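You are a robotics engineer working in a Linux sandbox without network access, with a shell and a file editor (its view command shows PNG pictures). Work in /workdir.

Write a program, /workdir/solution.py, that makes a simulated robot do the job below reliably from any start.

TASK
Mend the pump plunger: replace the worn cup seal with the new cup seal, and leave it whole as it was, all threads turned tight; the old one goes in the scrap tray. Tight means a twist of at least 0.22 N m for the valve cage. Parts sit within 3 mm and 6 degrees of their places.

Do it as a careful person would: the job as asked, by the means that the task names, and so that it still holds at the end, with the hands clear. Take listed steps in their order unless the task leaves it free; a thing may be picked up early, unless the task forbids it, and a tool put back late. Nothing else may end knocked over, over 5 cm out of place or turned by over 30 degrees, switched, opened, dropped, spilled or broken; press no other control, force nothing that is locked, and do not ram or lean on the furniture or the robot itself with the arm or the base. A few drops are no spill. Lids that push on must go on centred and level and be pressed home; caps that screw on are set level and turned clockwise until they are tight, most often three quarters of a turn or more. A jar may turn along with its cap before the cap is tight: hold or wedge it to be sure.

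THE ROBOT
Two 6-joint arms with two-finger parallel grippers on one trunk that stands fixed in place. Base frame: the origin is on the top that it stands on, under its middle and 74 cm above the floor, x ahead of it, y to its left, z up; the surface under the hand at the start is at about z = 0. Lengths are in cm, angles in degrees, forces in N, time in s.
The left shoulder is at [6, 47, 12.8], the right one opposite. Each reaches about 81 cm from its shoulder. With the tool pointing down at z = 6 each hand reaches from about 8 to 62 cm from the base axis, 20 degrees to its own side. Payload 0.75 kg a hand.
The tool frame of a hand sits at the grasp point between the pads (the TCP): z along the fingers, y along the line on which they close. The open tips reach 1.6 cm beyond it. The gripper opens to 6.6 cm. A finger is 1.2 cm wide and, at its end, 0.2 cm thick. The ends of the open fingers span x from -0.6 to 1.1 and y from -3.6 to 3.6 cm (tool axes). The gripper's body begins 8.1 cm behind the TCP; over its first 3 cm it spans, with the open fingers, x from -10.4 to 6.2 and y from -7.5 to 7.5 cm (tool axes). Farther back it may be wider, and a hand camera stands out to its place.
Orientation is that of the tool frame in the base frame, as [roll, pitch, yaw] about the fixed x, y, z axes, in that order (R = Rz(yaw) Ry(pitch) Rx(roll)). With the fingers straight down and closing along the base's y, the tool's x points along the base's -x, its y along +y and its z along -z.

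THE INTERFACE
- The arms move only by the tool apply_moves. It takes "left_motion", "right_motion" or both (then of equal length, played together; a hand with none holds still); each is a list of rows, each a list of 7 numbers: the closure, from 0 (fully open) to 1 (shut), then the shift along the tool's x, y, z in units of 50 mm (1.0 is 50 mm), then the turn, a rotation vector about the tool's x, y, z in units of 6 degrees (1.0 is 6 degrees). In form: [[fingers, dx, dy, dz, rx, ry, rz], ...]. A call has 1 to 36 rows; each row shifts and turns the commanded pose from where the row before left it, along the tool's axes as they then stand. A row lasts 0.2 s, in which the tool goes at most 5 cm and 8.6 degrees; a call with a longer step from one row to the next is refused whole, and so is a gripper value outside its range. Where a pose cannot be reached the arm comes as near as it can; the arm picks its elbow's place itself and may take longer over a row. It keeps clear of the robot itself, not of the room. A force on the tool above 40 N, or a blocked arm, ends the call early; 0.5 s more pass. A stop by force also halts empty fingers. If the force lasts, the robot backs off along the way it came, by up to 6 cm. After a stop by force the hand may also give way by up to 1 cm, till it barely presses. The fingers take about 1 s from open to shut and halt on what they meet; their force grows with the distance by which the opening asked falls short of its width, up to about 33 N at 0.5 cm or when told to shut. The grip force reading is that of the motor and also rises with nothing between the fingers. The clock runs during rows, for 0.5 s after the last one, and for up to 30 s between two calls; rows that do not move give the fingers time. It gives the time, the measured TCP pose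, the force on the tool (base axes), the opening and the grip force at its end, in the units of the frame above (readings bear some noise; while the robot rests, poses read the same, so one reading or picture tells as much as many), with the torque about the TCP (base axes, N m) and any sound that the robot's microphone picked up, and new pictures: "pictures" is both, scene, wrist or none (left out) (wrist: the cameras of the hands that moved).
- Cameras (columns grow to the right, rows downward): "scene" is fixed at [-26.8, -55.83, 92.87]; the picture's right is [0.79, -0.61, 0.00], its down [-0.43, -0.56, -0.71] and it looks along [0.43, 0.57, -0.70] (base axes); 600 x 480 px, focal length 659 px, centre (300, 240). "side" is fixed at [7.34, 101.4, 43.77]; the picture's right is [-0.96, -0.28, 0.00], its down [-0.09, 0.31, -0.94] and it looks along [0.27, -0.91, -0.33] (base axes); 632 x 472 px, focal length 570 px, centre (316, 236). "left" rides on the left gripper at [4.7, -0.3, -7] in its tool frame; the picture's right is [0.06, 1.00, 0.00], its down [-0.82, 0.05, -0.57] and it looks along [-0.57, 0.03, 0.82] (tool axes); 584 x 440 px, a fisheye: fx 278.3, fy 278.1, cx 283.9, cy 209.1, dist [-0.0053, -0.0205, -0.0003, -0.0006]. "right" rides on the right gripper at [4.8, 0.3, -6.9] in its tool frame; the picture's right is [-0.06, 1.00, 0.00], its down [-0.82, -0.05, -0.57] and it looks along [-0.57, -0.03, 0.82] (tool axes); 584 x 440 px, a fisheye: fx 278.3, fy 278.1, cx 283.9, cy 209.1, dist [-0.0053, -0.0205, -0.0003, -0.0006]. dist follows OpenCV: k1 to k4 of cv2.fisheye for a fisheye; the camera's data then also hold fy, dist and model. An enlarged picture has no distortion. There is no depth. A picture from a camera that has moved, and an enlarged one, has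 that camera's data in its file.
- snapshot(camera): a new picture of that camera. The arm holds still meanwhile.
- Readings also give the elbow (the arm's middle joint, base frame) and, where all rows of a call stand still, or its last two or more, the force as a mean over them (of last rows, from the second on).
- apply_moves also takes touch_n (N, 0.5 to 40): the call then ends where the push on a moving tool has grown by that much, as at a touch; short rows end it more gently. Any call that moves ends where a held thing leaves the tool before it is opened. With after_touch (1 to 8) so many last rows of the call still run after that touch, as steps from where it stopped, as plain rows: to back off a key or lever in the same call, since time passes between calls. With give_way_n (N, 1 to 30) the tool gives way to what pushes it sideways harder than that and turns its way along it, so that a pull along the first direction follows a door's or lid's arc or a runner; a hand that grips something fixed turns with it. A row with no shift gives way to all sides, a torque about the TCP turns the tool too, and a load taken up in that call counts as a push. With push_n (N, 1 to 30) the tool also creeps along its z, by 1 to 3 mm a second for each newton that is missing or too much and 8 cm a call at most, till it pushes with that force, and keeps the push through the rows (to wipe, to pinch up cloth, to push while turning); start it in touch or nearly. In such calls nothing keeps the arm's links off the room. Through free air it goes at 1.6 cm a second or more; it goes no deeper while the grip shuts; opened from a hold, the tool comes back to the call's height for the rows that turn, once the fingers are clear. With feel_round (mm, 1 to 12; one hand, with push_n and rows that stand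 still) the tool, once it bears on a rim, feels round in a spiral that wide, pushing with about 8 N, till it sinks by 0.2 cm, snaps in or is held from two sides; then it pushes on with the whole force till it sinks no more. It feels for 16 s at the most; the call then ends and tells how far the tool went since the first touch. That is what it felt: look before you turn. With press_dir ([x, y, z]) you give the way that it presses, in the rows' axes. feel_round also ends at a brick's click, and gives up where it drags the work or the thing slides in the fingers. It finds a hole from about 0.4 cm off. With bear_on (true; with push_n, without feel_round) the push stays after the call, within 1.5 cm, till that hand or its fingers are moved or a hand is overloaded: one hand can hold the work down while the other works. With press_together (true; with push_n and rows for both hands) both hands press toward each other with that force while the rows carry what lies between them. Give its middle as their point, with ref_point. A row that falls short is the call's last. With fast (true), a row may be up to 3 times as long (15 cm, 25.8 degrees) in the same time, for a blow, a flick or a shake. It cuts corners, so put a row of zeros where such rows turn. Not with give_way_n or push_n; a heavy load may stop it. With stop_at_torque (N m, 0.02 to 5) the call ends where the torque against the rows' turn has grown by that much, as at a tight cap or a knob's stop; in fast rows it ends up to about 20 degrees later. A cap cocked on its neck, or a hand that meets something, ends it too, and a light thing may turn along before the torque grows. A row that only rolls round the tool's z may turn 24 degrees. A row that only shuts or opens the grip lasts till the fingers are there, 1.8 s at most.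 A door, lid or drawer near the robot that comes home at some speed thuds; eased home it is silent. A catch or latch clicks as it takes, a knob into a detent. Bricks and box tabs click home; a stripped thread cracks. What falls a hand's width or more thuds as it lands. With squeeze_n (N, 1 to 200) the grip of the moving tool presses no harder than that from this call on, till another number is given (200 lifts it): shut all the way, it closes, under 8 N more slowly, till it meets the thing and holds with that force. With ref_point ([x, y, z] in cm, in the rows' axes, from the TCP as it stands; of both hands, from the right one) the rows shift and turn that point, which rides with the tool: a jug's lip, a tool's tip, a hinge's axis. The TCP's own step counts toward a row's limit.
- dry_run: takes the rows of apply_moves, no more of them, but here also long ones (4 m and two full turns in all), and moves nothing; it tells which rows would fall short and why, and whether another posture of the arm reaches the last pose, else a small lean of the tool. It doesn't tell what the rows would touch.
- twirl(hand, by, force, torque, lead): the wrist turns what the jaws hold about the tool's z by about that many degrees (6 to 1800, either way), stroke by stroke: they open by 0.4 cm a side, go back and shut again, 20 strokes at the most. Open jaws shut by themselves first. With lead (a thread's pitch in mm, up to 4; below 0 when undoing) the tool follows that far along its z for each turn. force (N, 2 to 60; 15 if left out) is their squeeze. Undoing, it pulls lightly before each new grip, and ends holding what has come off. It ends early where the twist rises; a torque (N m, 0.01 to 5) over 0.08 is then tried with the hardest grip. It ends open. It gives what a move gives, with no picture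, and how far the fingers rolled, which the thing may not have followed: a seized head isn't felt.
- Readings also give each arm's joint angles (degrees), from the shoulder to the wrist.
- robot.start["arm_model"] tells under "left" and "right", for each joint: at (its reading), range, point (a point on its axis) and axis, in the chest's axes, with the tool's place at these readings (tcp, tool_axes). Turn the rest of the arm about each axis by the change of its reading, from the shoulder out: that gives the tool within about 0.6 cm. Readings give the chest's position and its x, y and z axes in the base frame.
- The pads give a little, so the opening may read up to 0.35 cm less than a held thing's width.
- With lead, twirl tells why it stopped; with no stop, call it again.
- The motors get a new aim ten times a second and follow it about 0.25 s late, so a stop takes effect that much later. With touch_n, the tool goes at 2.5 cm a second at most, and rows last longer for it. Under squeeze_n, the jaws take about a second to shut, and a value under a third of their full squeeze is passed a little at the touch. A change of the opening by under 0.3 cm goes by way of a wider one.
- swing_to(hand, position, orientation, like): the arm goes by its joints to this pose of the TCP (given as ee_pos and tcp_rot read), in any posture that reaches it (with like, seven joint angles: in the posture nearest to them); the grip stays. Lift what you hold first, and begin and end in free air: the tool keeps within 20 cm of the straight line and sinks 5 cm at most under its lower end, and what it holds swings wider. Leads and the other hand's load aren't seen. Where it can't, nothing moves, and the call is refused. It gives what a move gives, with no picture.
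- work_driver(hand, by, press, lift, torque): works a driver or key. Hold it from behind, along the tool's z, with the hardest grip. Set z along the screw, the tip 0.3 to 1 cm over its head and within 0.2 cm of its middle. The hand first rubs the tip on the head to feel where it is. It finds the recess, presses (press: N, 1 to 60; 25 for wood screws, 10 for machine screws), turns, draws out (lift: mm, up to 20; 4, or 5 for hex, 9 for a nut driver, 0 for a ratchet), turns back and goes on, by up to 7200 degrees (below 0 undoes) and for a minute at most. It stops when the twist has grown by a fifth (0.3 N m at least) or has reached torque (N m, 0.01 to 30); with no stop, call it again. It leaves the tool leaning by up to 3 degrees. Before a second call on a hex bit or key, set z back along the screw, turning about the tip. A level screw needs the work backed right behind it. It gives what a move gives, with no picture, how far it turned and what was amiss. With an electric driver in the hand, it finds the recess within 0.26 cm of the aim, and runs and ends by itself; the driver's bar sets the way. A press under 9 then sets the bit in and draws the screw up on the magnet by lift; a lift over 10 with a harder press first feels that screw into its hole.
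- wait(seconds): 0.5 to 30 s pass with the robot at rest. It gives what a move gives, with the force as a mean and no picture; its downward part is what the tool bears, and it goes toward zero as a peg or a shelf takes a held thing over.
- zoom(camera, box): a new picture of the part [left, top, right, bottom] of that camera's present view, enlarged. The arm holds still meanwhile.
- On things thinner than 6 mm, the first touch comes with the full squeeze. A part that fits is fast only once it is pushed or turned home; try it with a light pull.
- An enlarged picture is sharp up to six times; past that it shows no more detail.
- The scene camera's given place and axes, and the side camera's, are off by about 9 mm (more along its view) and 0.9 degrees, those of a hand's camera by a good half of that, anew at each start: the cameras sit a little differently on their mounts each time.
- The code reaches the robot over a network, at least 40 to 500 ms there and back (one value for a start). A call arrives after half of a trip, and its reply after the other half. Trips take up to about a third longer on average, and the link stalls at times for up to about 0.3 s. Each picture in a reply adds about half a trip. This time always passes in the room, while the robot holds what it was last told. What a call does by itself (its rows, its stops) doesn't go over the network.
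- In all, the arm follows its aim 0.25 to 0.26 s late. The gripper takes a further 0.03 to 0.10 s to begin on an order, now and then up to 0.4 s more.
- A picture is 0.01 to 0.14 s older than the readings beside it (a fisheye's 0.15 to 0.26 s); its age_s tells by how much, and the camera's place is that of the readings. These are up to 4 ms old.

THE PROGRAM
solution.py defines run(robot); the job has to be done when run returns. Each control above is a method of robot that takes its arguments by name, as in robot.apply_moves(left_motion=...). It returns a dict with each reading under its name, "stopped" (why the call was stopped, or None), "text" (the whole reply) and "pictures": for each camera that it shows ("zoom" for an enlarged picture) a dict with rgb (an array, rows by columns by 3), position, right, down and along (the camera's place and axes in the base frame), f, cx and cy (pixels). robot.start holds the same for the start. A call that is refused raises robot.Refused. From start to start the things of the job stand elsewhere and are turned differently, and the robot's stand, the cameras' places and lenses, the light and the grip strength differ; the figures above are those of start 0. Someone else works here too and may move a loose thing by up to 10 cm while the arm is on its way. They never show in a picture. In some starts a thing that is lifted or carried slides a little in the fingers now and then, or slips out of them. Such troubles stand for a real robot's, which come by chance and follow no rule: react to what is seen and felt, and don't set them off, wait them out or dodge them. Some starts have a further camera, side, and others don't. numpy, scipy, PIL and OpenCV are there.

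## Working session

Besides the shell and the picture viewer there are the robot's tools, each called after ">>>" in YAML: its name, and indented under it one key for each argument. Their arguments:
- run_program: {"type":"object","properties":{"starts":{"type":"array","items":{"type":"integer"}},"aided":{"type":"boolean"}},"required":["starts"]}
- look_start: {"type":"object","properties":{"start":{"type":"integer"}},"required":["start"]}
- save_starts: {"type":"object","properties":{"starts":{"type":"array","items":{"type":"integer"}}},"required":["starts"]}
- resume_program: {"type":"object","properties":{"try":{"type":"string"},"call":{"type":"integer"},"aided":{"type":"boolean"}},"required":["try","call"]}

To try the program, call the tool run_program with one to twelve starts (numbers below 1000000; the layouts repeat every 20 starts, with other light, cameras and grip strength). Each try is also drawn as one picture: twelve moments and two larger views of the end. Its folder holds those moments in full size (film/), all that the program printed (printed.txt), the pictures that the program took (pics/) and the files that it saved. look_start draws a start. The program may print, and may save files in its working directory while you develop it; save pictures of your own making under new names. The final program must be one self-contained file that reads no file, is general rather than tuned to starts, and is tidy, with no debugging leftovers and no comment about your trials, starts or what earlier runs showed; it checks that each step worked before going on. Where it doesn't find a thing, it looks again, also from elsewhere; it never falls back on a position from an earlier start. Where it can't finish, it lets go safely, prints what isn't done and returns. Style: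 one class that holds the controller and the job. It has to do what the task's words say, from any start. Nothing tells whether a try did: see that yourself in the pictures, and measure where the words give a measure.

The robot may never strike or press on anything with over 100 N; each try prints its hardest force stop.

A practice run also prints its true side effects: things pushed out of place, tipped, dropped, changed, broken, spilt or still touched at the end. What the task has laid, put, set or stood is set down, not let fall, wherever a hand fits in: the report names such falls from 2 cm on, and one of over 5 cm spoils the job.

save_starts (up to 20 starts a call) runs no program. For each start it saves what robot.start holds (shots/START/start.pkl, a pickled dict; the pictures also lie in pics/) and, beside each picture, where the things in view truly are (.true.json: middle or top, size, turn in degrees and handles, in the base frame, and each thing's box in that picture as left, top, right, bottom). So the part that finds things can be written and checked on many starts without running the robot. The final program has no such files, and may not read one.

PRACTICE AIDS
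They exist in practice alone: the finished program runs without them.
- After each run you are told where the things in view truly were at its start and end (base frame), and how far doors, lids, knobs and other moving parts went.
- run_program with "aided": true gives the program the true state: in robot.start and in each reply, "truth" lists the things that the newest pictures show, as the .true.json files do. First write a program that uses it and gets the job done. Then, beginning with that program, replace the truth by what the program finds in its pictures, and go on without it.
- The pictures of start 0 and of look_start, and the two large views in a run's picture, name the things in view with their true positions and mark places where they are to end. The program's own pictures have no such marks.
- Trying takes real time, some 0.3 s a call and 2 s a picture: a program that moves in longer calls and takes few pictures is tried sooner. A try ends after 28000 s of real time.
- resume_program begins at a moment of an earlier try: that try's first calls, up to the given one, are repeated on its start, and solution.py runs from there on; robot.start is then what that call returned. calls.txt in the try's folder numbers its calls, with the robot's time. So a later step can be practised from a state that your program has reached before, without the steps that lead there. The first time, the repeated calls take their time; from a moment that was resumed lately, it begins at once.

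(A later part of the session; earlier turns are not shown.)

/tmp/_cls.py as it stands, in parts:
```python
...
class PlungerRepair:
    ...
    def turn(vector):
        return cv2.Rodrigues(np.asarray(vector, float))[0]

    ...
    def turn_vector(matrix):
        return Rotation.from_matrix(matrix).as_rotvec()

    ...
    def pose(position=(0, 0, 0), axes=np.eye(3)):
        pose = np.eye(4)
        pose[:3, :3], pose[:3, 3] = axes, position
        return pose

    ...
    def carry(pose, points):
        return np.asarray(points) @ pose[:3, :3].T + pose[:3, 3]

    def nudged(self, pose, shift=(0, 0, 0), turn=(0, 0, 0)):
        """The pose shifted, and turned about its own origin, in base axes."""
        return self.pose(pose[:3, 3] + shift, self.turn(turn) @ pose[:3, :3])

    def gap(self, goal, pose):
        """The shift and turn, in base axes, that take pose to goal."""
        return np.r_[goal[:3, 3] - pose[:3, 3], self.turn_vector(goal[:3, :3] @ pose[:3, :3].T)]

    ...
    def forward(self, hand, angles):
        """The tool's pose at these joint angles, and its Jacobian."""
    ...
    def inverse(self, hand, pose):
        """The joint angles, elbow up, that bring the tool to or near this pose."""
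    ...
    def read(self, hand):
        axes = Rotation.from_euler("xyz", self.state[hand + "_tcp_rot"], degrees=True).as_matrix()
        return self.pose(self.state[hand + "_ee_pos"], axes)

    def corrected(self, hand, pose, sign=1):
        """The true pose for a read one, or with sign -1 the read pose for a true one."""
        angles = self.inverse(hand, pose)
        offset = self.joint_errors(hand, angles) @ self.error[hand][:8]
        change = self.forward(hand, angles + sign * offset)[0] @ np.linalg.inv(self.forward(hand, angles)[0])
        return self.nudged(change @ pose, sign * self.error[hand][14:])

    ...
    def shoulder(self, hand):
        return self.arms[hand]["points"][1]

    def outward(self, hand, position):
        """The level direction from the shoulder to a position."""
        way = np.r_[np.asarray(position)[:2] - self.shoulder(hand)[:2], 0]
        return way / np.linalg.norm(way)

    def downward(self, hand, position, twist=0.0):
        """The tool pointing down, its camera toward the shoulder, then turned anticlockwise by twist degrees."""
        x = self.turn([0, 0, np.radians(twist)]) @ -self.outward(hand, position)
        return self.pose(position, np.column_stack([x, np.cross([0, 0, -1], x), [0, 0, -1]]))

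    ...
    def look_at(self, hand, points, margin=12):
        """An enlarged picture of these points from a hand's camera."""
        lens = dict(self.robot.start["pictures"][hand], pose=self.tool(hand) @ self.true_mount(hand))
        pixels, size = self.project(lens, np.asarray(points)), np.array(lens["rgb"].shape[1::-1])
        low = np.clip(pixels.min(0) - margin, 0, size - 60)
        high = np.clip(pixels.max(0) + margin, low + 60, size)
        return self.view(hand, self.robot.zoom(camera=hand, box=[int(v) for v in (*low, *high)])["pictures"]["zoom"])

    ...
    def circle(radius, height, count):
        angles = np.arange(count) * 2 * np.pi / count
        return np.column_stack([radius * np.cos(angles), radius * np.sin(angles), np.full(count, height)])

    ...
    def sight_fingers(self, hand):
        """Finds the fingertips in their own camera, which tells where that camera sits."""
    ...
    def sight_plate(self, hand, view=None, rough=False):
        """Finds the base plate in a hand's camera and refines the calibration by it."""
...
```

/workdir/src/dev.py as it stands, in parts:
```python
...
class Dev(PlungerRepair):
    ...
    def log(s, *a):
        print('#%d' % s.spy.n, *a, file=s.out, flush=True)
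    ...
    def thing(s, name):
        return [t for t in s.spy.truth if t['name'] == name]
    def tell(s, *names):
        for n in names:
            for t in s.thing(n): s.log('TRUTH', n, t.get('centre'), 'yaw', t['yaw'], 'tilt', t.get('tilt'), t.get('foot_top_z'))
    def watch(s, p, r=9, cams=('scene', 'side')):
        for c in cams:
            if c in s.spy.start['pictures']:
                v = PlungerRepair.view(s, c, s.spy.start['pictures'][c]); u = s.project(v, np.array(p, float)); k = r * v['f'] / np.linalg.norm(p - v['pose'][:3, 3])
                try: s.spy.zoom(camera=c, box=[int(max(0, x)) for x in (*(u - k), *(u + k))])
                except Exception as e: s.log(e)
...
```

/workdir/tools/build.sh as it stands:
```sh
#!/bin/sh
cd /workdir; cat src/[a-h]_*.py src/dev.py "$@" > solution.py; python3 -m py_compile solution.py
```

```bash
cd /workdir; cat > src/b_move.py <<'E'

    # ---- motion ----

    def row(self, hand, aim):
        """The row that takes the commanded pose to aim."""
        step = np.linalg.inv(self.aim[hand]) @ aim
        self.aim[hand] = aim
        return [float(v) for v in (self.grip[hand], *step[:3, 3] / 5, *np.degrees(self.turn_vector(step[:3, :3])) / 6)]

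    def send(self, hand, aims, **options):
        """Plays commanded poses, one a row; False if the robot stopped early."""
        for first in range(0, len(aims), 36):
            rows = [self.row(hand, aim) for aim in aims[first:first + 36]]
            self.state = self.robot.apply_moves(**{hand + "_motion": rows}, **options)
            if self.state["stopped"]:
                self.aim[hand] = self.read(hand)
                return False
        return True

    def line(self, hand, start, end, pace):
        """Poses on a straight line, pace cm a row, the wrist turning within its range."""
        first, last = self.inverse(hand, start), self.inverse(hand, end)

        def axes(part):
            return self.forward(hand, first + (last - first) * part)[0][:3, :3]

        swing = 6 * max(np.linalg.norm(self.turn_vector(axes(k / 6).T @ axes((k + 1) / 6))) for k in range(6))
        count = int(max(np.linalg.norm(end[:3, 3] - start[:3, 3]) / pace, np.degrees(swing) / 7)) + 1
        rest = np.array([self.turn_vector(start[:3, :3] @ axes(0).T), self.turn_vector(end[:3, :3] @ axes(1).T)])
        return [self.pose(start[:3, 3] * (1 - part) + end[:3, 3] * part, self.turn([1 - part, part] @ rest) @ axes(part))
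                for part in np.arange(1, count + 1) / count]

    def friction(self, hand, angles):
        """By how much each joint's command must lead to move it down or up its scale."""
        lever = -self.forward(hand, angles)[1][2, 1]
        return np.radians([[-.1, -.031 * lever, -.15, -.1, -.2, -.1], [.05, .15, .25, .15, .1, .1]])

    def go(self, hand, *goals, pace=2.5, rest=1, **options):
        """Moves through true poses; the command leads each joint by its friction."""
        path = [self.read(hand)]
        for goal in goals:
            path += self.line(hand, path[-1], self.corrected(hand, goal, -1), pace)
        angles = [self.inverse(hand, pose) for pose in path]
        lead, aims = self.inverse(hand, self.aim[hand]) - angles[0], []
        for before, after in zip(angles, angles[1:]):
            step, band = after - before, self.friction(hand, after)
            inside = np.clip(lead, *band)
            fading = np.exp(-np.degrees(np.abs(step)) / np.where((lead - inside) * step > 0, 3, .3))
            lead = np.clip(inside + [1, 4, 1, 1, 1, 1] * step, *band) + (lead - inside) * fading
            aims.append(self.forward(hand, after + lead)[0])
        return self.send(hand, aims + aims[-1:] * rest, **options)

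    def settle(self, hand, goal, across=.1, along=.2, tries=6):
        """Works the tool through the joints' friction to a true pose."""
        for _ in range(tries):
            lack = self.gap(goal, self.tool(hand))
            if np.hypot(*lack[:2]) < across and abs(lack[2]) < along and np.degrees(np.linalg.norm(lack[3:])) < 1.2:
                return True
            self.go(hand, goal, pace=1.0)
        return False

    def roll(self, hand, degrees, rise=0.0, pace=23.0, **options):
        """Turns the tool about its own axis, anticlockwise as seen from behind it."""
        count = int(abs(degrees) / pace) + 1
        start = self.aim[hand]
        return self.send(hand, [start @ self.pose([0, 0, -rise * part], self.turn([0, 0, -np.radians(degrees) * part]))
                                for part in np.arange(1, count + 1) / count], **options)

    def set_fingers(self, hand, opening, **options):
        self.grip[hand] = float(np.clip(1 - opening / self.SPAN, 0, 1))
        return self.send(hand, [self.aim[hand]] * 2, **options)

    def twist(self, hand):
        """The tool's turn about the vertical, in degrees, as downward() takes it."""
        tool = self.tool(hand)
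        back = -self.outward(hand, tool[:3, 3])
        return np.degrees(np.arctan2(np.cross(back, tool[:3, 0])[2], back @ tool[:3, 0]))
E
cat > src/exp2.py <<'E'

def setup(s):
    S = np.array(s.thing('valve cage')[0]['centre']); S[2] = 0
    s.plate = s.pose(S + [.3, -.3, 0])
    h = min(s.HANDS, key=lambda h: np.linalg.norm(S - s.shoulder(h)))
    for k in s.HANDS:
        if k != h: s.go(k, s.downward(k, [24, np.sign(s.shoulder(k)[1]) * 36, 33]))
    u = s.outward(h, S)
    s.go(h, s.downward(h, S - 10 * u + [0, 0, 30]))
    s.sight_fingers(h); s.sight_plate(h, rough=True)
    s.go(h, s.downward(h, S - 2 * u + [0, 0, 22])); s.sight_plate(h, rough=True)
    s.roll(h, 110); s.sight_plate(h, rough=True)
    s.set_fingers(h, 4.6); s.sight_fingers(h)
    s.roll(h, -220); s.sight_plate(h, rough=True)
    return h

def experiment(s):
    h = setup(s); S = s.plate[:3, 3]; Z = np.array([0, 0, 1.])
    u = s.outward(h, S); v = np.cross([0, 0, 1], u)
    def peek(*names):
        s.look_at(h, np.vstack([s.carry(s.tool(h), s.circle(3.5, 0, 8)), s.carry(s.tool(h), s.circle(4, 9, 8))])); s.tell(*names)
    yaw = np.degrees(np.arctan2(s.plate[1, 0], s.plate[0, 0]) - np.arctan2(-u[1], -u[0]))
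    tw = (yaw + 160) % 60 - 160
    s.roll(h, tw - s.twist(h))
    g = s.downward(h, S + [0, 0, 19], tw); s.settle(h, g); s.sight_plate(h)
    S = s.plate[:3, 3].copy()
    z = 16.3; total = 0
    for i in range(10):
        s.settle(h, s.downward(h, S + z * Z, tw))
        s.set_fingers(h, 0); a = s.twist(h)
        if i == 0:
            for k in range(3): s.roll(h, 10)
        s.roll(h, 150 - s.twist(h), rise=.15); total += s.twist(h) - a
        peek('valve cage')
        T = s.tool(h); s.go(h, s.nudged(T, .8 * Z), pace=.4); rise = s.tool(h)[2, 3] - T[2, 3]
        s.log('PULL', total, rise); peek('valve cage')
        if rise > .45: break
        s.go(h, T, pace=.5)
        s.set_fingers(h, 4.6); s.roll(h, -300); tw = s.twist(h); z += .16
    s.watch(S + 14 * Z)
    s.go(h, s.nudged(s.tool(h), 4 * Z), pace=.5); peek('valve cage'); s.watch(S + 14 * Z)
    up = s.tool(h)
    s.roll(h, -150); peek('valve cage')
    P = S - 15 * u
    s.go(h, s.downward(h, P + 22 * Z)); s.sight_plate(h)
    s.go(h, s.downward(h, P + 9 * Z)); peek('valve cage')
    for zz in (8, 7.5, 7.1, 6.8, 6.5): s.go(h, s.downward(h, P + zz * Z), pace=.3)
    peek('valve cage'); s.set_fingers(h, 4.6); peek('valve cage'); s.watch(P + 4 * Z)
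    s.go(h, s.downward(h, P + 12 * Z), pace=1); peek('valve cage')
    s.go(h, s.downward(h, P + 18 * Z)); s.sight_plate(h)
    s.go(h, s.downward(h, S + 15 * Z)); s.sight_plate(h); peek()
    s.go(h, s.downward(h, P + 15 * Z)); s.settle(h, s.downward(h, P + 10 * Z)); s.settle(h, s.downward(h, P + 7.1 * Z))
    s.set_fingers(h, 0); held = s.tool(h)[2, 3]; peek('valve cage')
    s.go(h, s.downward(h, P + 22 * Z)); s.roll(h, 150)
    s.go(h, s.downward(h, S + (held + 13.5) * Z, 150)); s.sight_plate(h); S = s.plate[:3, 3].copy()
    s.settle(h, s.downward(h, S + (held + 12.5) * Z, 150)); peek('valve cage'); s.watch(S + 14 * Z)
    T = s.tool(h)
    for zz in (11.5, 11, 10.5, 10, 9.6, 9.2):
        s.go(h, s.nudged(s.tool(h), (held + zz - s.tool(h)[2, 3]) * Z), pace=.3); peek('valve cage')
        if s.tool(h)[2, 3] - held - zz > .45: break
    for i in range(10):
        for k in range(3):
            ok = s.roll(h, -100, rise=-.05, pace=12, stop_at_torque=.3); peek('valve cage')
            if not ok: break
        if not ok: break
        s.set_fingers(h, 4.6); s.roll(h, 300); s.set_fingers(h, 0)
    s.send(h, [s.aim[h]] * 4)
    for k in range(4): s.roll(h, -2); s.send(h, [s.aim[h]] * 3)
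    peek('valve cage')
    s.set_fingers(h, 4.6); s.go(h, s.nudged(s.tool(h), 5 * Z)); peek('valve cage'); s.watch(S + 10 * Z)
E
tools/build.sh src/exp2.py
```

```text
(no output)
```

>>> run_program:
  starts: [0,13]
  aided: true

```text
start 0: the program ran to its end; ended at 278 s after 184 calls; force stops 0; side effects: none; picture: runs/006_start0/film.png
truly, at the start (base frame, cm): cup seal middle [21.4, 27.6, 0.7], turned 76.0 degrees; seal spacer middle [30.5, 5.0, 5.5], turned -90.0 degrees; cup seal middle [30.5, 5.0, 7.5], turned -90.0 degrees; pressure ring middle [30.5, 5.0, 8.2], turned -90.0 degrees; valve cage middle [30.5, 5.0, 12.7], turned -90.0 degrees; worn cup seal middle [30.5, 5.0, 4.5], turned -90.0 degrees; scrap top [19.2, -11.8, 0.4], turned -83.0 degrees
truly, at the end (base frame, cm): cup seal middle [21.4, 27.6, 0.7], turned 76.0 degrees; seal spacer middle [30.5, 5.0, 5.5], turned -91.0 degrees; cup seal middle [30.5, 5.0, 7.5], turned -92.0 degrees; pressure ring middle [30.5, 5.0, 8.2], turned -92.0 degrees; valve cage middle [30.5, 5.0, 12.7], turned -14.0 degrees; worn cup seal middle [30.5, 5.0, 4.5], turned -90.0 degrees; scrap top [19.2, -11.8, 0.4], turned -83.0 degrees; scrap tray middle [19.2, -11.8, 1.4], turned -83.0 degrees

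start 13: the program ran to its end; ended at 289 s after 177 calls; force stops 0; side effects: none; picture: runs/006_start13/film.png
truly, at the start (base frame, cm): cup seal middle [10.0, 17.3, 0.7], turned 78.0 degrees; seal spacer middle [30.5, -5.0, 5.5], turned -90.0 degrees; cup seal middle [30.5, -5.0, 7.5], turned -90.0 degrees; pressure ring middle [30.5, -5.0, 8.2], turned -90.0 degrees; valve cage middle [30.5, -5.0, 12.7], turned -90.0 degrees; worn cup seal middle [30.5, -5.0, 4.5], turned -90.0 degrees; scrap top [42.8, -13.4, 0.4], turned -120.0 degrees; scrap tray middle [42.8, -13.4, 1.4], turned -120.0 degrees; pump plunger leaflet middle [59.9, 29.8, 13.3], turned -92.0 degrees
truly, at the end (base frame, cm): cup seal middle [10.0, 17.3, 0.7], turned 78.0 degrees; seal spacer middle [30.5, -5.0, 5.5], turned -90.0 degrees; cup seal middle [30.5, -5.0, 7.5], turned -90.0 degrees; pressure ring middle [30.5, -5.0, 8.2], turned -90.0 degrees; valve cage middle [30.5, -5.0, 12.7], turned -76.0 degrees; worn cup seal middle [30.5, -5.0, 4.5], turned -90.0 degrees; scrap top [42.8, -13.4, 0.4], turned -120.0 degrees; scrap tray middle [42.8, -13.4, 1.4], turned -120.0 degrees; pump plunger leaflet middle [59.9, 29.8, 13.3], turned -92.0 degrees
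```

```bash
cd /workdir; sed -e 's/ \+/ /g' -e 's/\. apply //' -e 's/\[ /[/g' runs/006_start0/log.txt | sed -e 's/lag \[[^]]*\] \[[^]]*\]//' | tail -n +14 | cut -c1-190
```

```text
#14 l n6 t 20.1 p [32.36 6.1 19.02] tilt [-0.15 0.19]  F [-11.8, 17.2, -6.8] M [0.3, 0.15, -0.06] op 4.61 0.1 j6 -122.6 
#15 l n2 t 21.4 p [32.45 6. 19.01] tilt [-0.05 0.08]  F [-11.7, 17.5, -6.7] M [0.1, 0.01, -0.06] op 4.61 0.1 j6 -122.5 
#16 SIGHT plate left innov [-0. -0.03 0.01] [0.27 0.12 0. ] share 1.00 | q [-0.01 0.04 0.34 -3.79 -2.53 1.34] cam [0.28 -0.29 -0.13] [-0.14 0.02 0.07] sh [-0. -0. 0.01] plate [32.54 5.88 -0.
#17 l n4 t 23.7 p [32.68 5.86 16.35] tilt [0.27 -0.21]  F [3.1, -3.9, 5.4] M [0.18, 0.21, 0.0] op 4.61 0.1 j6 -122.5 
#18 l n2 t 25.0 p [32.58 6. 16.26] tilt [-0.03 0.28]  F [-5.0, 10.5, -2.9] M [-0.27, -0.15, -0.02] op 4.61 0.0 j6 -122.4 
#19 l n2 t 26.2 p [32.5 5.92 16.17] tilt [-0.23 0.27]  F [-9.8, 13.4, -5.3] M [-0.24, -0.24, -0.02] op 4.61 0.1 j6 -122.3 
#20 l n2 t 27.9 p [32.5 5.97 16.16] tilt [-0.24 0.46]  F [1.1, 1.3, 6.3] M [0.32, 0.14, -0.01] op 2.89 33.1 j6 -122.2 
#21 l n1 t 29.1 p [32.48 5.98 16.17] tilt [-0.24 0.39]  F [-2.0, 5.3, 4.4] M [-0.33, -0.35, -0.09] op 2.89 32.8 j6 -112.6 
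#22 l n1 t 30.2 p [32.48 5.99 16.16] tilt [-0.29 0.4 ]  F [-1.6, 6.1, 3.8] M [-0.4, -0.02, -0.07] op 2.89 33.1 j6 -102.4 
#23 l n1 t 31.3 p [32.48 5.99 16.16] tilt [-0.26 0.41]  F [-2.4, 7.2, 3.0] M [-0.47, -0.19, -0.02] op 2.89 33.2 j6 -92.7 
#24 l n11 t 34.4 p [32.44 5.92 16.26] tilt [-0.24 0.3 ]  F [-10.1, 17.0, -0.5] M [-0.29, -0.04, -0.04] op 2.89 32.7 j6 148.5 
#25 TRUTH valve cage [30.5, 5.0, 12.9] yaw -179.0 tilt 0 [9.3, 16.4]
#26 l n3 t 36.5 p [32.45 5.91 16.27] tilt [-0.56 0.86]  F [-11.7, 18.6, -10.1] M [-0.4, -0.43, -0.06] op 2.89 33.3 j6 149.0 
#26 PULL 270.82051278568565 0.0023366398547182143
#27 TRUTH valve cage [30.5, 5.0, 12.9] yaw -179.0 tilt 0 [9.3, 16.4]
#28 l n2 t 38.4 p [32.44 5.93 16.25] tilt [-0.34 0.39]  F [12.7, -16.6, 8.1] M [0.36, 0.32, 0.06] op 2.89 32.9 j6 148.7 
#29 l n2 t 39.9 p [32.4 5.91 16.24] tilt [-0.44 0.31]  F [9.3, -14.3, 4.1] M [0.27, 0.06, 0.0] op 4.64 0.0 j6 148.4 
#30 l n14 t 43.5 p [32.42 5.93 16.18] tilt [-0.37 0.25]  F [8.4, -13.2, 2.1] M [0.27, 0.13, -0.03] op 4.64 0.1 j6 -150.9 
#31 l n2 t 44.8 p [32.51 5.91 16.53] tilt [-0.06 0.25]  F [-4.6, 6.0, -8.1] M [-0.28, -0.1, -0.01] op 4.64 0.0 j6 -151.6 
#32 l n2 t 46.5 p [32.52 5.91 16.56] tilt [-0.06 0.24]  F [2.6, -4.8, -0.8] M [0.4, 0.11, 0.01] op 2.89 32.9 j6 -151.4 
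#33 l n14 t 50.2 p [32.46 5.89 16.67] tilt [-0.03 -0.05]  F [8.1, -13.1, 0.8] M [0.14, 0.4, -0.03] op 2.89 33.6 j6 148.0 
#34 TRUTH valve cage [30.5, 5.0, 13.1] yaw 121.0 tilt 0 [9.5, 16.6]
#35 l n3 t 52.2 p [32.46 5.88 16.68] tilt [-0.03 0.02]  F [-5.2, 8.7, -21.9] M [-0.42, -0.05, -0.07] op 2.89 33.2 j6 148.5 
#35 PULL 570.2133726606894 0.010093532393888438
#36 TRUTH valve cage [30.5, 5.0, 13.1] yaw 121.0 tilt 0 [9.5, 16.6]
#37 l n2 t 54.1 p [32.46 5.88 16.68] tilt [-0.03 0.03]  F [3.8, -7.8, -7.4] M [0.17, 0.09, 0.06] op 2.89 33.3 j6 148.3 
#38 l n2 t 55.6 p [32.42 5.96 16.74] tilt [-0.14 0.26]  F [-1.7, 1.4, -7.9] M [-0.24, -0.22, 0.05] op 4.63 0.0 j6 147.9 
#39 l n14 t 59.2 p [32.45 5.95 17.28] tilt [-0.03 0.13]  F [2.6, -6.1, 0.1] M [0.31, 0.12, 0.0] op 4.63 0.1 j6 -151.7 
#40 l n2 t 60.5 p [32.56 5.78 17.02] tilt [0.35 -0.39]  F [4.8, -8.8, 6.2] M [0.24, 0.2, 0.01] op 4.63 0.0 j6 -152.3 
#41 l n2 t 61.8 p [32.48 5.94 16.52] tilt [0.1 -0.03]  F [3.0, -3.7, 7.4] M [0.22, 0.2, -0.05] op 4.63 0.0 j6 -152.1 
#42 l n2 t 63.5 p [32.49 5.94 16.49] tilt [0.1 -0.05]  F [2.2, -6.7, 10.7] M [0.51, -0.06, -0.07] op 2.95 33.4 j6 -151.9 
#43 l n14 t 67.1 p [32.45 5.91 16.65] tilt [-0.13 -0.05]  F [-9.9, 14.4, -3.9] M [-0.23, 0.04, -0.03] op 2.95 33.1 j6 148.0 
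#44 TRUTH valve cage [30.5, 5.0, 13.2] yaw 61.0 tilt 0 [9.7, 16.8]
#45 l n3 t 69.2 p [32.47 5.88 16.66] tilt [-0.55 0.69]  F [-11.0, 15.4, -14.6] M [-0.44, -0.45, -0.02] op 2.95 32.8 j6 148.6 
#45 PULL 870.1270005985439 0.010134564661811396
#46 TRUTH valve cage [30.5, 5.0, 13.2] yaw 61.0 tilt 0 [9.7, 16.8]
#47 l n2 t 71.0 p [32.45 5.92 16.64] tilt [-0.13 -0.07]  F [12.6, -21.5, 6.6] M [0.34, 0.32, 0.04] op 2.95 32.9 j6 148.1 
#48 l n2 t 72.5 p [32.49 6. 16.57] tilt [-0.33 -0.06]  F [10.0, -17.2, 4.2] M [0.26, 0.07, 0.03] op 4.59 0.0 j6 148.0 
#49 l n14 t 76.2 p [32.51 6.03 16.65] tilt [-0.21 -0.01]  F [0.6, -1.4, -2.2] M [0.07, -0.05, -0.01] op 4.59 0.0 j6 -151.6 
#50 l n2 t 77.5 p [32.63 6.08 16.7 ] tilt [0.2 0.13]  F [-7.0, 13.1, -5.8] M [-0.2, -0.04, 0.01] op 4.59 0.0 j6 -152.0 
#51 l n2 t 78.8 p [32.58 5.94 16.9 ] tilt [0.33 -0.06]  F [-8.7, 14.9, -5.5] M [-0.12, -0.14, 0.0] op 4.59 0.0 j6 -151.9 
#52 l n2 t 80.4 p [32.54 5.93 16.98] tilt [0.15 0.04]  F [-8.6, 15.6, 0.3] M [-0.4, -0.3, 0.0] op 2.92 33.3 j6 -151.9 
#53 l n14 t 84.1 p [32.46 5.85 17.13] tilt [-0.14 0.14]  F [-9.8, 17.6, -7.9] M [-0.21, 0.1, -0.04] op 2.92 33.1 j6 148.1 
#54 TRUTH valve cage [30.5, 5.0, 13.4] yaw 1.0 tilt 0 [9.8, 16.9]
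#55 l n3 t 86.1 p [32.48 5.83 17.14] tilt [-0.45 0.7 ]  F [-14.1, 19.0, -15.4] M [-0.4, -0.4, -0.04] op 2.92 33.4 j6 148.6 
#55 PULL 1170.234075842639 0.012679627756970291
#56 TRUTH valve cage [30.5, 5.0, 13.4] yaw 1.0 tilt 0 [9.8, 16.9]
#57 l n2 t 88.0 p [32.47 5.84 17.13] tilt [-0.24 0.33]  F [11.8, -16.9, 7.7] M [0.37, 0.38, 0.04] op 2.92 33.0 j6 148.3 
#58 l n2 t 89.4 p [32.52 5.77 17.1 ] tilt [-0.14 0.15]  F [11.1, -17.3, 6.3] M [0.27, 0.15, 0.0] op 4.6 0.1 j6 148.0 
#59 l n14 t 93.1 p [32.43 5.83 17.06] tilt [-0.2 0.19]  F [6.2, -10.2, 1.7] M [0.19, 0.07, -0.01] op 4.6 0.1 j6 -151.3 
#60 l n2 t 94.3 p [32.49 5.83 16.72] tilt [-0.16 0.1 ]  F [12.3, -20.7, 6.1] M [0.26, 0.2, 0.0] op 4.6 0.1 j6 -151.9 
#61 l n2 t 95.6 p [32.57 5.95 16.68] tilt [0.03 0.4 ]  F [2.4, -4.6, -4.4] M [-0.3, -0.11, -0.04] op 4.6 0.1 j6 -151.3 
#62 l n2 t 96.9 p [32.54 5.97 16.87] tilt [-0.11 0.14]  F [5.9, -10.0, 0.1] M [0.31, 0.06, 0.03] op 4.6 0.1 j6 -151.2 
#63 l n2 t 98.5 p [32.52 5.95 16.92] tilt [-0.16 0.05]  F [-3.4, 2.3, -8.2] M [-0.24, -0.19, 0.03] op 2.94 33.1 j6 -151.2 
#64 l n14 t 102.2 p [32.46 5.91 17.07] tilt [-0.13 -0.04]  F [2.1, -5.6, 0.3] M [0.08, 0.15, 0.02] op 2.94 32.7 j6 148.0 
#65 TRUTH valve cage [30.5, 5.0, 13.6] yaw -59.0 tilt 0 [10.0, 17.1]
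#66 l n3 t 104.3 p [32.46 6.01 17.68] tilt [-0.24 0.11]  F [-5.1, 6.9, -9.5] M [-0.21, -0.22, -0.01] op 2.94 33.3 j6 148.5 
#66 PULL 1469.442154316997 0.6168102688989379
#67 TRUTH valve cage [30.5, 5.2, 14.2] yaw -59.0 tilt 0 [10.6, 17.8]
#70 l n9 t 108.7 p [32.46 6.11 21.42] tilt [-0.3 0.39]  F [-13.1, 19.9, -12.8] M [-0.2, -0.25, 0.02] op 2.94 33.1 j6 148.6 
#71 TRUTH valve cage [30.5, 5.3, 17.9] yaw -59.0 tilt 1 [14.3, 21.5]
#74 l n7 t 112.5 p [32.51 6.07 21.37] tilt [-0.45 0.64]  F [-9.2, 13.5, -9.7] M [-0.17, -0.05, 0.03] op 2.94 32.7 j6 -0.6 
#75 TRUTH valve cage [30.5, 5.1, 17.8] yaw 151.0 tilt 1 [14.2, 21.4]
#76 l n7 t 115.3 p [24.48 18.47 21.27] tilt [-0.37 0.7 ]  F [10.3, -13.3, 4.3] M [0.22, 0.23, -0.01] op 2.94 32.8 j6 -1.8 
#78 l n6 t 118.0 p [24.43 18.57 8.97] tilt [0.08 -0.05]  F [1.5, -0.4, 4.4] M [0.27, 0.12, -0.07] op 2.94 33.0 j6 -1.5 
#79 TRUTH valve cage [22.9, 17.4, 5.6] yaw 151.0 tilt 1 [2.0, 9.2]
#80 l n5 t 120.4 p [24.4 18.47 8.08] tilt [0.13 -0.04]  F [1.2, -1.9, 4.0] M [0.31, 0.13, -0.07] op 2.94 33.4 j6 -1.5 
#81 l n3 t 121.9 p [24.41 18.44 7.32] tilt [-0.06 0.19]  F [-1.4, 2.3, 0.8] M [-0.09, -0.03, -0.02] op 2.94 33.3 j6 -1.3 
#82 l n2 t 123.2 p [24.46 18.51 7.08] tilt [-0.14 -0.1 ]  F [0.8, -2.6, 3.7] M [0.27, 0.15, 0.01] op 2.94 33.3 j6 -1.3 
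#83 l n3 t 124.7 p [24.44 18.52 6.96] tilt [0.04 -0.22]  F [2.1, -4.1, 10.9] M [0.45, 0.15, 0.04] op 2.94 32.8 j6 -1.4 
#84 l n3 t 126.2 p [24.41 18.5 6.94] tilt [0.23 -0.34]  F [1.6, -0.7, 14.1] M [0.24, 0.34, 0.03] op 2.94 33.0 j6 -1.4 
#85 TRUTH valve cage [23.0, 17.3, 3.6] yaw 151.0 tilt 0 [0.0, 7.1]
#86 l n2 t 128.1 p [24.4 18.47 6.59] tilt [0.32 -0.16]  F [1.1, -1.6, 6.3] M [0.26, 0.17, 0.0] op 4.59 0.1 j6 -1.4 
#87 TRUTH valve cage [23.0, 17.3, 3.6] yaw 151.0 tilt 0 [0.0, 7.1]
#90 l n7 t 132.1 p [24.36 18.77 11.53] tilt [-0.26 0.58]  F [-0.5, -0.7, -8.8] M [-0.23, -0.21, 0.0] op 4.59 0.0 j6 -1.6 
#91 TRUTH valve cage [23.0, 17.3, 3.6] yaw 151.0 tilt 0 [0.0, 7.1]
#92 l n4 t 134.3 p [24.14 18.65 17.49] tilt [-0.22 0.48]  F [0.7, -0.7, -8.4] M [-0.29, -0.1, -0.01] op 4.59 0.1 j6 -1.0 
#93 SIGHT plate left innov [-0.1 0.28 -0.11] [0.01 -0.11 0.04] share 1.00 | q [0.02 1.1 -1.69 -3.81 -1.45 1.04] cam [0.27 -0.29 -0.12] [-0.17 0. 0.06] sh [0. 0. -0.08] plate [32.69 5.59 0.08
#94 l n8 t 137.3 p [32.24 6.04 14.77] tilt [-0.2 0.21]  F [-11.1, 16.2, -5.5] M [-0.25, -0.19, -0.01] op 4.59 0.0 j6 -1.1 
#95 SIGHT plate left innov [0.04 0. -0. ] [-0.06 -0.07 -0.01] share 1.00 | q [0.02 1.07 -1.61 -3.84 -1.5 1.11] cam [0.28 -0.29 -0.12] [-0.16 0.01 0.06] sh [0. 0. -0.07] plate [32.71 5.62 0.0
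#97 l n7 t 140.8 p [24.72 18.46 15.05] tilt [-0.02 0.12]  F [8.1, -11.7, 2.2] M [0.22, 0.26, 0.03] op 4.59 0.1 j6 -1.5 
#98 l n7 t 143.1 p [24.55 18.49 10.18] tilt [0.03 -0.36]  F [1.9, -1.1, 6.5] M [0.33, 0.13, -0.07] op 4.59 0.0 j6 -1.4 
#99 l n2 t 144.4 p [24.44 18.49 10.05] tilt [0.25 -0.01]  F [1.4, -0.6, 4.8] M [0.08, 0.12, -0.04] op 4.59 0.0 j6 -0.9 
#100 l n4 t 146.0 p [24.48 18.43 7.33] tilt [0.29 0.02]  F [1.5, -1.8, 6.8] M [0.27, 0.18, 0.0] op 4.59 0.0 j6 -1.2 
#101 l n2 t 147.3 p [24.4 18.57 7.04] tilt [-0.11 -0.12]  F [1.0, -3.6, 6.5] M [0.31, 0.14, -0.04] op 4.59 0.1 j6 -1.3 
#102 l n2 t 148.9 p [24.38 18.61 6.94] tilt [-0.04 -0.07]  F [-0.1, 0.2, 3.9] M [-0.24, -0.28, -0.02] op 2.91 32.9 j6 -1.3 
#103 TRUTH valve cage [23.0, 17.4, 3.6] yaw 151.0 tilt 0 [0.0, 7.1]
#104 l n7 t 151.8 p [24.35 18.47 21.41] tilt [-0.65 0.8 ]  F [0.5, -0.8, -10.8] M [-0.25, -0.1, -0.02] op 2.91 33.1 j6 -1.0 
#105 l n7 t 154.1 p [24.28 18.42 21.54] tilt [-0.57 0.64]  F [2.9, -6.1, -5.1] M [0.07, 0.14, -0.04] op 2.91 33.4 j6 148.1 
#106 l n8 t 156.7 p [32.31 5.73 20.06] tilt [-0.39 0.65]  F [-8.8, 12.4, -7.4] M [0.1, 0.19, -0.05] op 2.91 33.3 j6 149.5 
#107 SIGHT plate left innov [-0. -0.06 0. ] [0.09 -0.22 0.02] share 1.00 | q [0.03 1.2 -1.79 -3.84 -1.48 1.05] cam [0.27 -0.3 -0.12] [-0.17 -0. 0.06] sh [-0. -0. -0.07] plate [32.74 5.54 0.0
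#108 l n2 t 158.5 p [32.82 5.41 19.59] tilt [-0.03 -0.06]  F [-2.9, 2.4, 0.4] M [0.19, 0.25, -0.02] op 2.91 33.0 j6 149.1 
#109 l n2 t 159.8 p [32.89 5.42 19.14] tilt [0.06 0.14]  F [8.3, -13.9, 3.4] M [0.14, 0.21, 0.01] op 2.91 33.1 j6 149.1 
#110 l n2 t 161.1 p [32.8 5.55 18.86] tilt [-0.34 0.48]  F [11.7, -18.4, 2.9] M [-0.14, -0.17, 0.04] op 2.91 32.7 j6 148.6 
#111 l n2 t 162.4 p [32.74 5.62 19.4 ] tilt [-0.35 0.58]  F [-3.1, 5.1, -10.2] M [-0.34, -0.15, 0.01] op 2.91 33.4 j6 148.6 
#112 TRUTH valve cage [30.5, 6.0, 16.0] yaw -60.0 tilt 1 [12.4, 19.6]
#115 l n5 t 165.8 p [32.77 5.54 18.58] tilt [-0.24 0.36]  F [14.0, -20.9, 4.0] M [0.2, 0.26, -0.06] op 2.91 33.0 j6 148.9 
#116 TRUTH valve cage [30.6, 5.9, 15.2] yaw -59.0 tilt 1 [11.6, 18.7]
#117 l n4 t 168.1 p [32.74 5.59 18.4 ] tilt [0.08 -0.13]  F [13.3, -21.1, 7.2] M [0.22, 0.16, -0.02] op 2.91 33.0 j6 148.9 
#118 TRUTH valve cage [30.5, 5.9, 14.9] yaw -59.0 tilt 0 [11.4, 18.5]
#119 l n9 t 171.3 p [32.72 5.69 18.43] tilt [0.27 -0.17]  F [4.3, -6.2, -0.6] M [-0.01, 0.15, 0.0] op 2.91 33.2 j6 49.7 
#120 TRUTH valve cage [31.5, 4.9, 15.0] yaw -159.0 tilt 0 [11.4, 18.5]
#121 l n9 t 174.7 p [32.74 5.67 18.6 ] tilt [0.3 -0.29]  F [-3.9, 6.0, -8.1] M [-0.25, -0.08, 0.03] op 2.91 33.1 j6 -50.6 
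#122 TRUTH valve cage [30.3, 4.2, 15.2] yaw 101.0 tilt 0 [11.6, 18.7]
#123 l n9 t 177.9 p [32.78 5.67 18.31] tilt [0.42 -0.33]  F [-2.3, 2.7, -6.9] M [-0.36, -0.17, 0.04] op 2.91 33.1 j6 -150.6 
#124 TRUTH valve cage [29.8, 5.5, 14.9] yaw 1.0 tilt 1 [11.3, 18.5]
#125 l n2 t 179.9 p [32.73 5.68 18.36] tilt [0.33 -0.25]  F [3.2, -6.1, -0.7] M [0.01, -0.09, 0.01] op 4.62 0.0 j6 -151.2 
#126 l n14 t 183.5 p [32.7 5.7 18.49] tilt [0.28 -0.28]  F [2.9, -3.9, -0.2] M [0.17, 0.17, -0.04] op 4.62 0.1 j6 148.2 
#127 l n2 t 185.0 p [32.68 5.66 18.51] tilt [0.29 -0.42]  F [1.0, -1.6, -1.0] M [-0.07, 0.12, -0.07] op 2.88 33.5 j6 148.9 
#128 l n9 t 187.7 p [32.71 5.57 18.52] tilt [0.52 -0.62]  F [0.8, -2.2, 0.0] M [-0.01, -0.07, 0.08] op 2.88 32.9 j6 49.8 
#129 TRUTH valve cage [30.5, 5.0, 13.5] yaw -98.0 tilt 0 [9.9, 17.0]
#130 l n9 t 190.9 p [32.65 5.57 18.48] tilt [0.53 -0.59]  F [7.1, -12.0, 3.6] M [0.11, 0.06, 0.05] op 2.88 33.5 j6 -50.3 
#131 TRUTH valve cage [30.5, 5.0, 13.4] yaw 162.0 tilt 0 [9.9, 17.0]
#132 l n9 t 194.1 p [32.67 5.63 18.32] tilt [0.51 -0.61]  F [6.4, -11.6, 5.8] M [0.29, 0.18, -0.02] op 2.88 33.3 j6 -150.5 
#133 TRUTH valve cage [30.5, 5.0, 13.4] yaw 62.0 tilt 0 [9.8, 16.9]
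#134 l n2 t 196.1 p [32.59 5.68 18.35] tilt [0.46 -0.46]  F [-4.5, 6.5, -5.3] M [-0.29, -0.13, 0.04] op 4.59 0.1 j6 -150.7 
#135 l n14 t 200.0 p [32.65 5.56 18.4 ] tilt [0.6 -0.81]  F [6.2, -10.4, 4.5] M [0.15, 0.11, -0.04] op 4.59 0.0 j6 148.7 
#136 l n2 t 201.6 p [32.66 5.58 18.39] tilt [0.6 -0.82]  F [4.5, -7.3, 2.6] M [0.06, 0.13, 0.03] op 2.92 32.9 j6 148.9 
#137 l n9 t 204.3 p [32.62 5.6 18.39] tilt [0.6 -0.71]  F [1.3, -2.4, 0.5] M [0.0, -0.08, 0.06] op 2.92 32.8 j6 49.6 
#138 TRUTH valve cage [30.5, 5.0, 13.3] yaw -38.0 tilt 0 [9.8, 16.9]
#139 l n9 t 207.5 p [32.67 5.65 18.33] tilt [0.6 -0.72]  F [9.2, -15.3, 8.5] M [0.33, 0.16, 0.06] op 2.92 33.0 j6 -50.3 
#140 TRUTH valve cage [30.5, 5.0, 13.3] yaw -138.0 tilt 0 [9.7, 16.8]
#141 l n9 t 210.7 p [32.7 5.59 18.26] tilt [0.64 -0.8 ]  F [4.9, -7.0, 2.6] M [0.29, 0.1, 0.02] op 2.92 33.0 j6 -150.3 
#142 TRUTH valve cage [30.5, 5.0, 13.2] yaw 122.0 tilt 0 [9.7, 16.8]
#143 l n2 t 212.7 p [32.7 5.59 18.27] tilt [0.72 -0.82]  F [-1.4, 2.6, -2.7] M [-0.29, -0.13, 0.04] op 4.61 0.0 j6 -150.8 
#144 l n14 t 216.3 p [32.61 5.62 18.09] tilt [0.49 -0.77]  F [8.9, -13.2, 6.4] M [0.21, 0.24, -0.04] op 4.61 0.1 j6 148.1 
#145 l n2 t 218.0 p [32.65 5.73 18.12] tilt [0.5 -0.52]  F [5.5, -5.8, 2.1] M [0.21, 0.36, -0.08] op 2.88 33.1 j6 149.0 
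#146 l n9 t 220.7 p [32.8 5.6 18.09] tilt [0.79 -0.95]  F [2.0, -3.7, -0.7] M [0.18, 0.08, 0.04] op 2.88 32.4 j6 49.7 
#147 TRUTH valve cage [30.5, 5.0, 13.2] yaw 22.0 tilt 0 [9.6, 16.7]
#148 l n9 t 223.9 p [32.62 5.49 18.09] tilt [0.7 -1.08]  F [-3.2, 1.4, -0.8] M [-0.32, -0.22, 0.06] op 2.88 32.7 j6 -50.2 
#149 TRUTH valve cage [30.5, 5.0, 13.1] yaw -78.0 tilt 0 [9.5, 16.6]
#150 l n9 t 227.2 p [32.55 5.66 17.98] tilt [0.43 -0.6 ]  F [0.5, 0.3, -0.5] M [-0.25, -0.05, 0.08] op 2.88 32.5 j6 -150.0 
#151 TRUTH valve cage [30.5, 5.0, 13.0] yaw -178.0 tilt 0 [9.5, 16.6]
#152 l n2 t 229.2 p [32.62 5.61 17.98] tilt [0.69 -0.7 ]  F [3.1, -5.6, 2.2] M [0.22, 0.25, 0.03] op 4.56 0.0 j6 -150.5 
#153 l n14 t 233.0 p [32.64 5.64 17.98] tilt [0.7 -0.71]  F [1.6, -2.6, 0.2] M [0.1, 0.15, -0.04] op 4.56 0.0 j6 148.7 
#154 l n2 t 234.7 p [32.66 5.65 17.99] tilt [0.71 -0.64]  F [-0.3, 0.7, 0.0] M [-0.19, -0.06, 0.0] op 2.93 33.0 j6 149.3 
#155 l n9 t 237.4 p [32.74 5.6 18. ] tilt [0.78 -0.93]  F [5.8, -8.3, 2.4] M [0.24, 0.09, 0.07] op 2.93 32.8 j6 49.4 
#156 TRUTH valve cage [30.5, 5.0, 13.0] yaw 82.0 tilt 0 [9.4, 16.5]
#157 l n9 t 240.8 p [32.64 5.58 17.91] tilt [0.73 -0.97]  F [5.1, -7.9, 3.7] M [0.11, 0.24, 0.08] op 2.9 32.9 j6 -50.3 
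#158 TRUTH valve cage [30.5, 5.0, 12.9] yaw -18.0 tilt 0 [9.4, 16.5]
#159 l n9 t 244.1 p [32.62 5.63 17.88] tilt [0.64 -0.8 ]  F [3.3, -5.3, 4.0] M [0.19, 0.14, 0.06] op 2.9 33.0 j6 -150.4 
#160 TRUTH valve cage [30.5, 5.0, 12.9] yaw -118.0 tilt 0 [9.3, 16.4]
#161 l n2 t 246.2 p [32.64 5.6 17.86] tilt [0.68 -0.91]  F [5.6, -8.3, 4.3] M [0.27, 0.22, -0.01] op 4.62 0.0 j6 -150.9 
#162 l n14 t 249.8 p [32.65 5.61 17.76] tilt [0.7 -0.89]  F [-1.3, 2.0, -2.4] M [-0.24, -0.19, 0.02] op 4.62 0.1 j6 148.4 
#163 l n2 t 251.6 p [32.67 5.62 17.76] tilt [0.71 -0.92]  F [5.0, -9.0, 4.8] M [0.31, 0.19, -0.03] op 2.89 33.0 j6 149.0 
#164 l n9 t 254.2 p [32.67 5.61 17.73] tilt [0.69 -0.94]  F [-0.9, 1.1, -0.3] M [-0.08, -0.05, 0.08] op 2.89 33.1 j6 49.8 
#165 TRUTH valve cage [30.5, 5.0, 12.8] yaw 142.0 tilt 0 [9.3, 16.4]
#166 l n9 t 257.6 p [32.68 5.6 17.68] tilt [0.64 -0.95]  F [4.7, -8.2, 3.9] M [0.16, 0.22, 0.07] op 2.9 33.2 j6 -50.2 
#167 TRUTH valve cage [30.5, 5.0, 12.8] yaw 42.0 tilt 0 [9.2, 16.3]
#168 l n9 t 260.4 p [32.96 5.73 17.65] tilt [0.82 -1.06]  F [-0.4, 4.3, -0.4] M [0.13, 0.12, -0.06] op 2.94 32.5 j6 -106.5 stopped in row 7 (left hand): the torque grew by the amount asked; 
#169 TRUTH valve cage [30.5, 5.0, 12.7] yaw -12.0 tilt 0 [9.2, 16.3]
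#170 l n4 t 262.6 p [32.96 5.73 17.65] tilt [0.73 -1.1 ]  F [-1.2, 5.2, 0.9] M [-0.34, -0.25, 0.01] op 2.9 32.7 j6 -106.3 
#171 l n1 t 263.7 p [32.96 5.73 17.65] tilt [0.82 -1.05]  F [-3.2, 7.1, -1.8] M [-0.38, -0.13, 0.31] op 2.91 33.2 j6 -106.6 
#172 l n3 t 265.3 p [32.95 5.73 17.65] tilt [0.81 -1.04]  F [-3.0, 7.2, 0.1] M [-0.47, -0.13, 0.3] op 2.91 32.9 j6 -106.8 
#173 l n1 t 266.4 p [32.93 5.72 17.65] tilt [0.79 -0.98]  F [-3.8, 6.8, -1.3] M [-0.33, -0.21, 0.5] op 2.91 32.7 j6 -107.9 
#174 l n3 t 267.9 p [32.93 5.72 17.65] tilt [0.78 -0.95]  F [-2.3, 6.0, -1.3] M [-0.52, -0.15, 0.41] op 2.91 32.3 j6 -108.3 
#175 l n1 t 268.9 p [32.9 5.72 17.66] tilt [0.67 -0.97]  F [4.5, -7.2, 3.5] M [-0.09, -0.19, 0.56] op 2.93 33.2 j6 -109.8 
#176 l n3 t 270.4 p [32.9 5.72 17.66] tilt [0.66 -0.94]  F [4.1, -4.5, 2.8] M [0.13, 0.25, 0.4] op 2.93 32.9 j6 -110.3 
#177 l n1 t 271.4 p [32.88 5.72 17.66] tilt [0.66 -0.96]  F [3.9, -2.8, 4.5] M [-0.1, 0.03, 0.52] op 2.94 33.3 j6 -111.4 
#178 l n3 t 273.0 p [32.87 5.71 17.66] tilt [0.74 -0.92]  F [3.4, -2.4, 2.6] M [0.16, 0.23, 0.43] op 2.94 32.5 j6 -111.9 
#179 TRUTH valve cage [30.5, 5.0, 12.7] yaw -14.0 tilt 0 [9.2, 16.3]
#180 l n2 t 275.0 p [32.77 5.7 17.64] tilt [0.71 -0.81]  F [-2.5, 5.4, -2.7] M [-0.22, -0.2, 0.01] op 4.65 0.1 j6 -113.6 
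#181 l n3 t 276.5 p [32.62 5.87 22.98] tilt [0.75 -1. ]  F [-11.8, 18.2, -11.3] M [-0.22, -0.22, 0.09] op 4.65 0.1 j6 -113.9 
#182 TRUTH valve cage [30.5, 5.0, 12.7] yaw -14.0 tilt 0 [9.2, 16.3]
```

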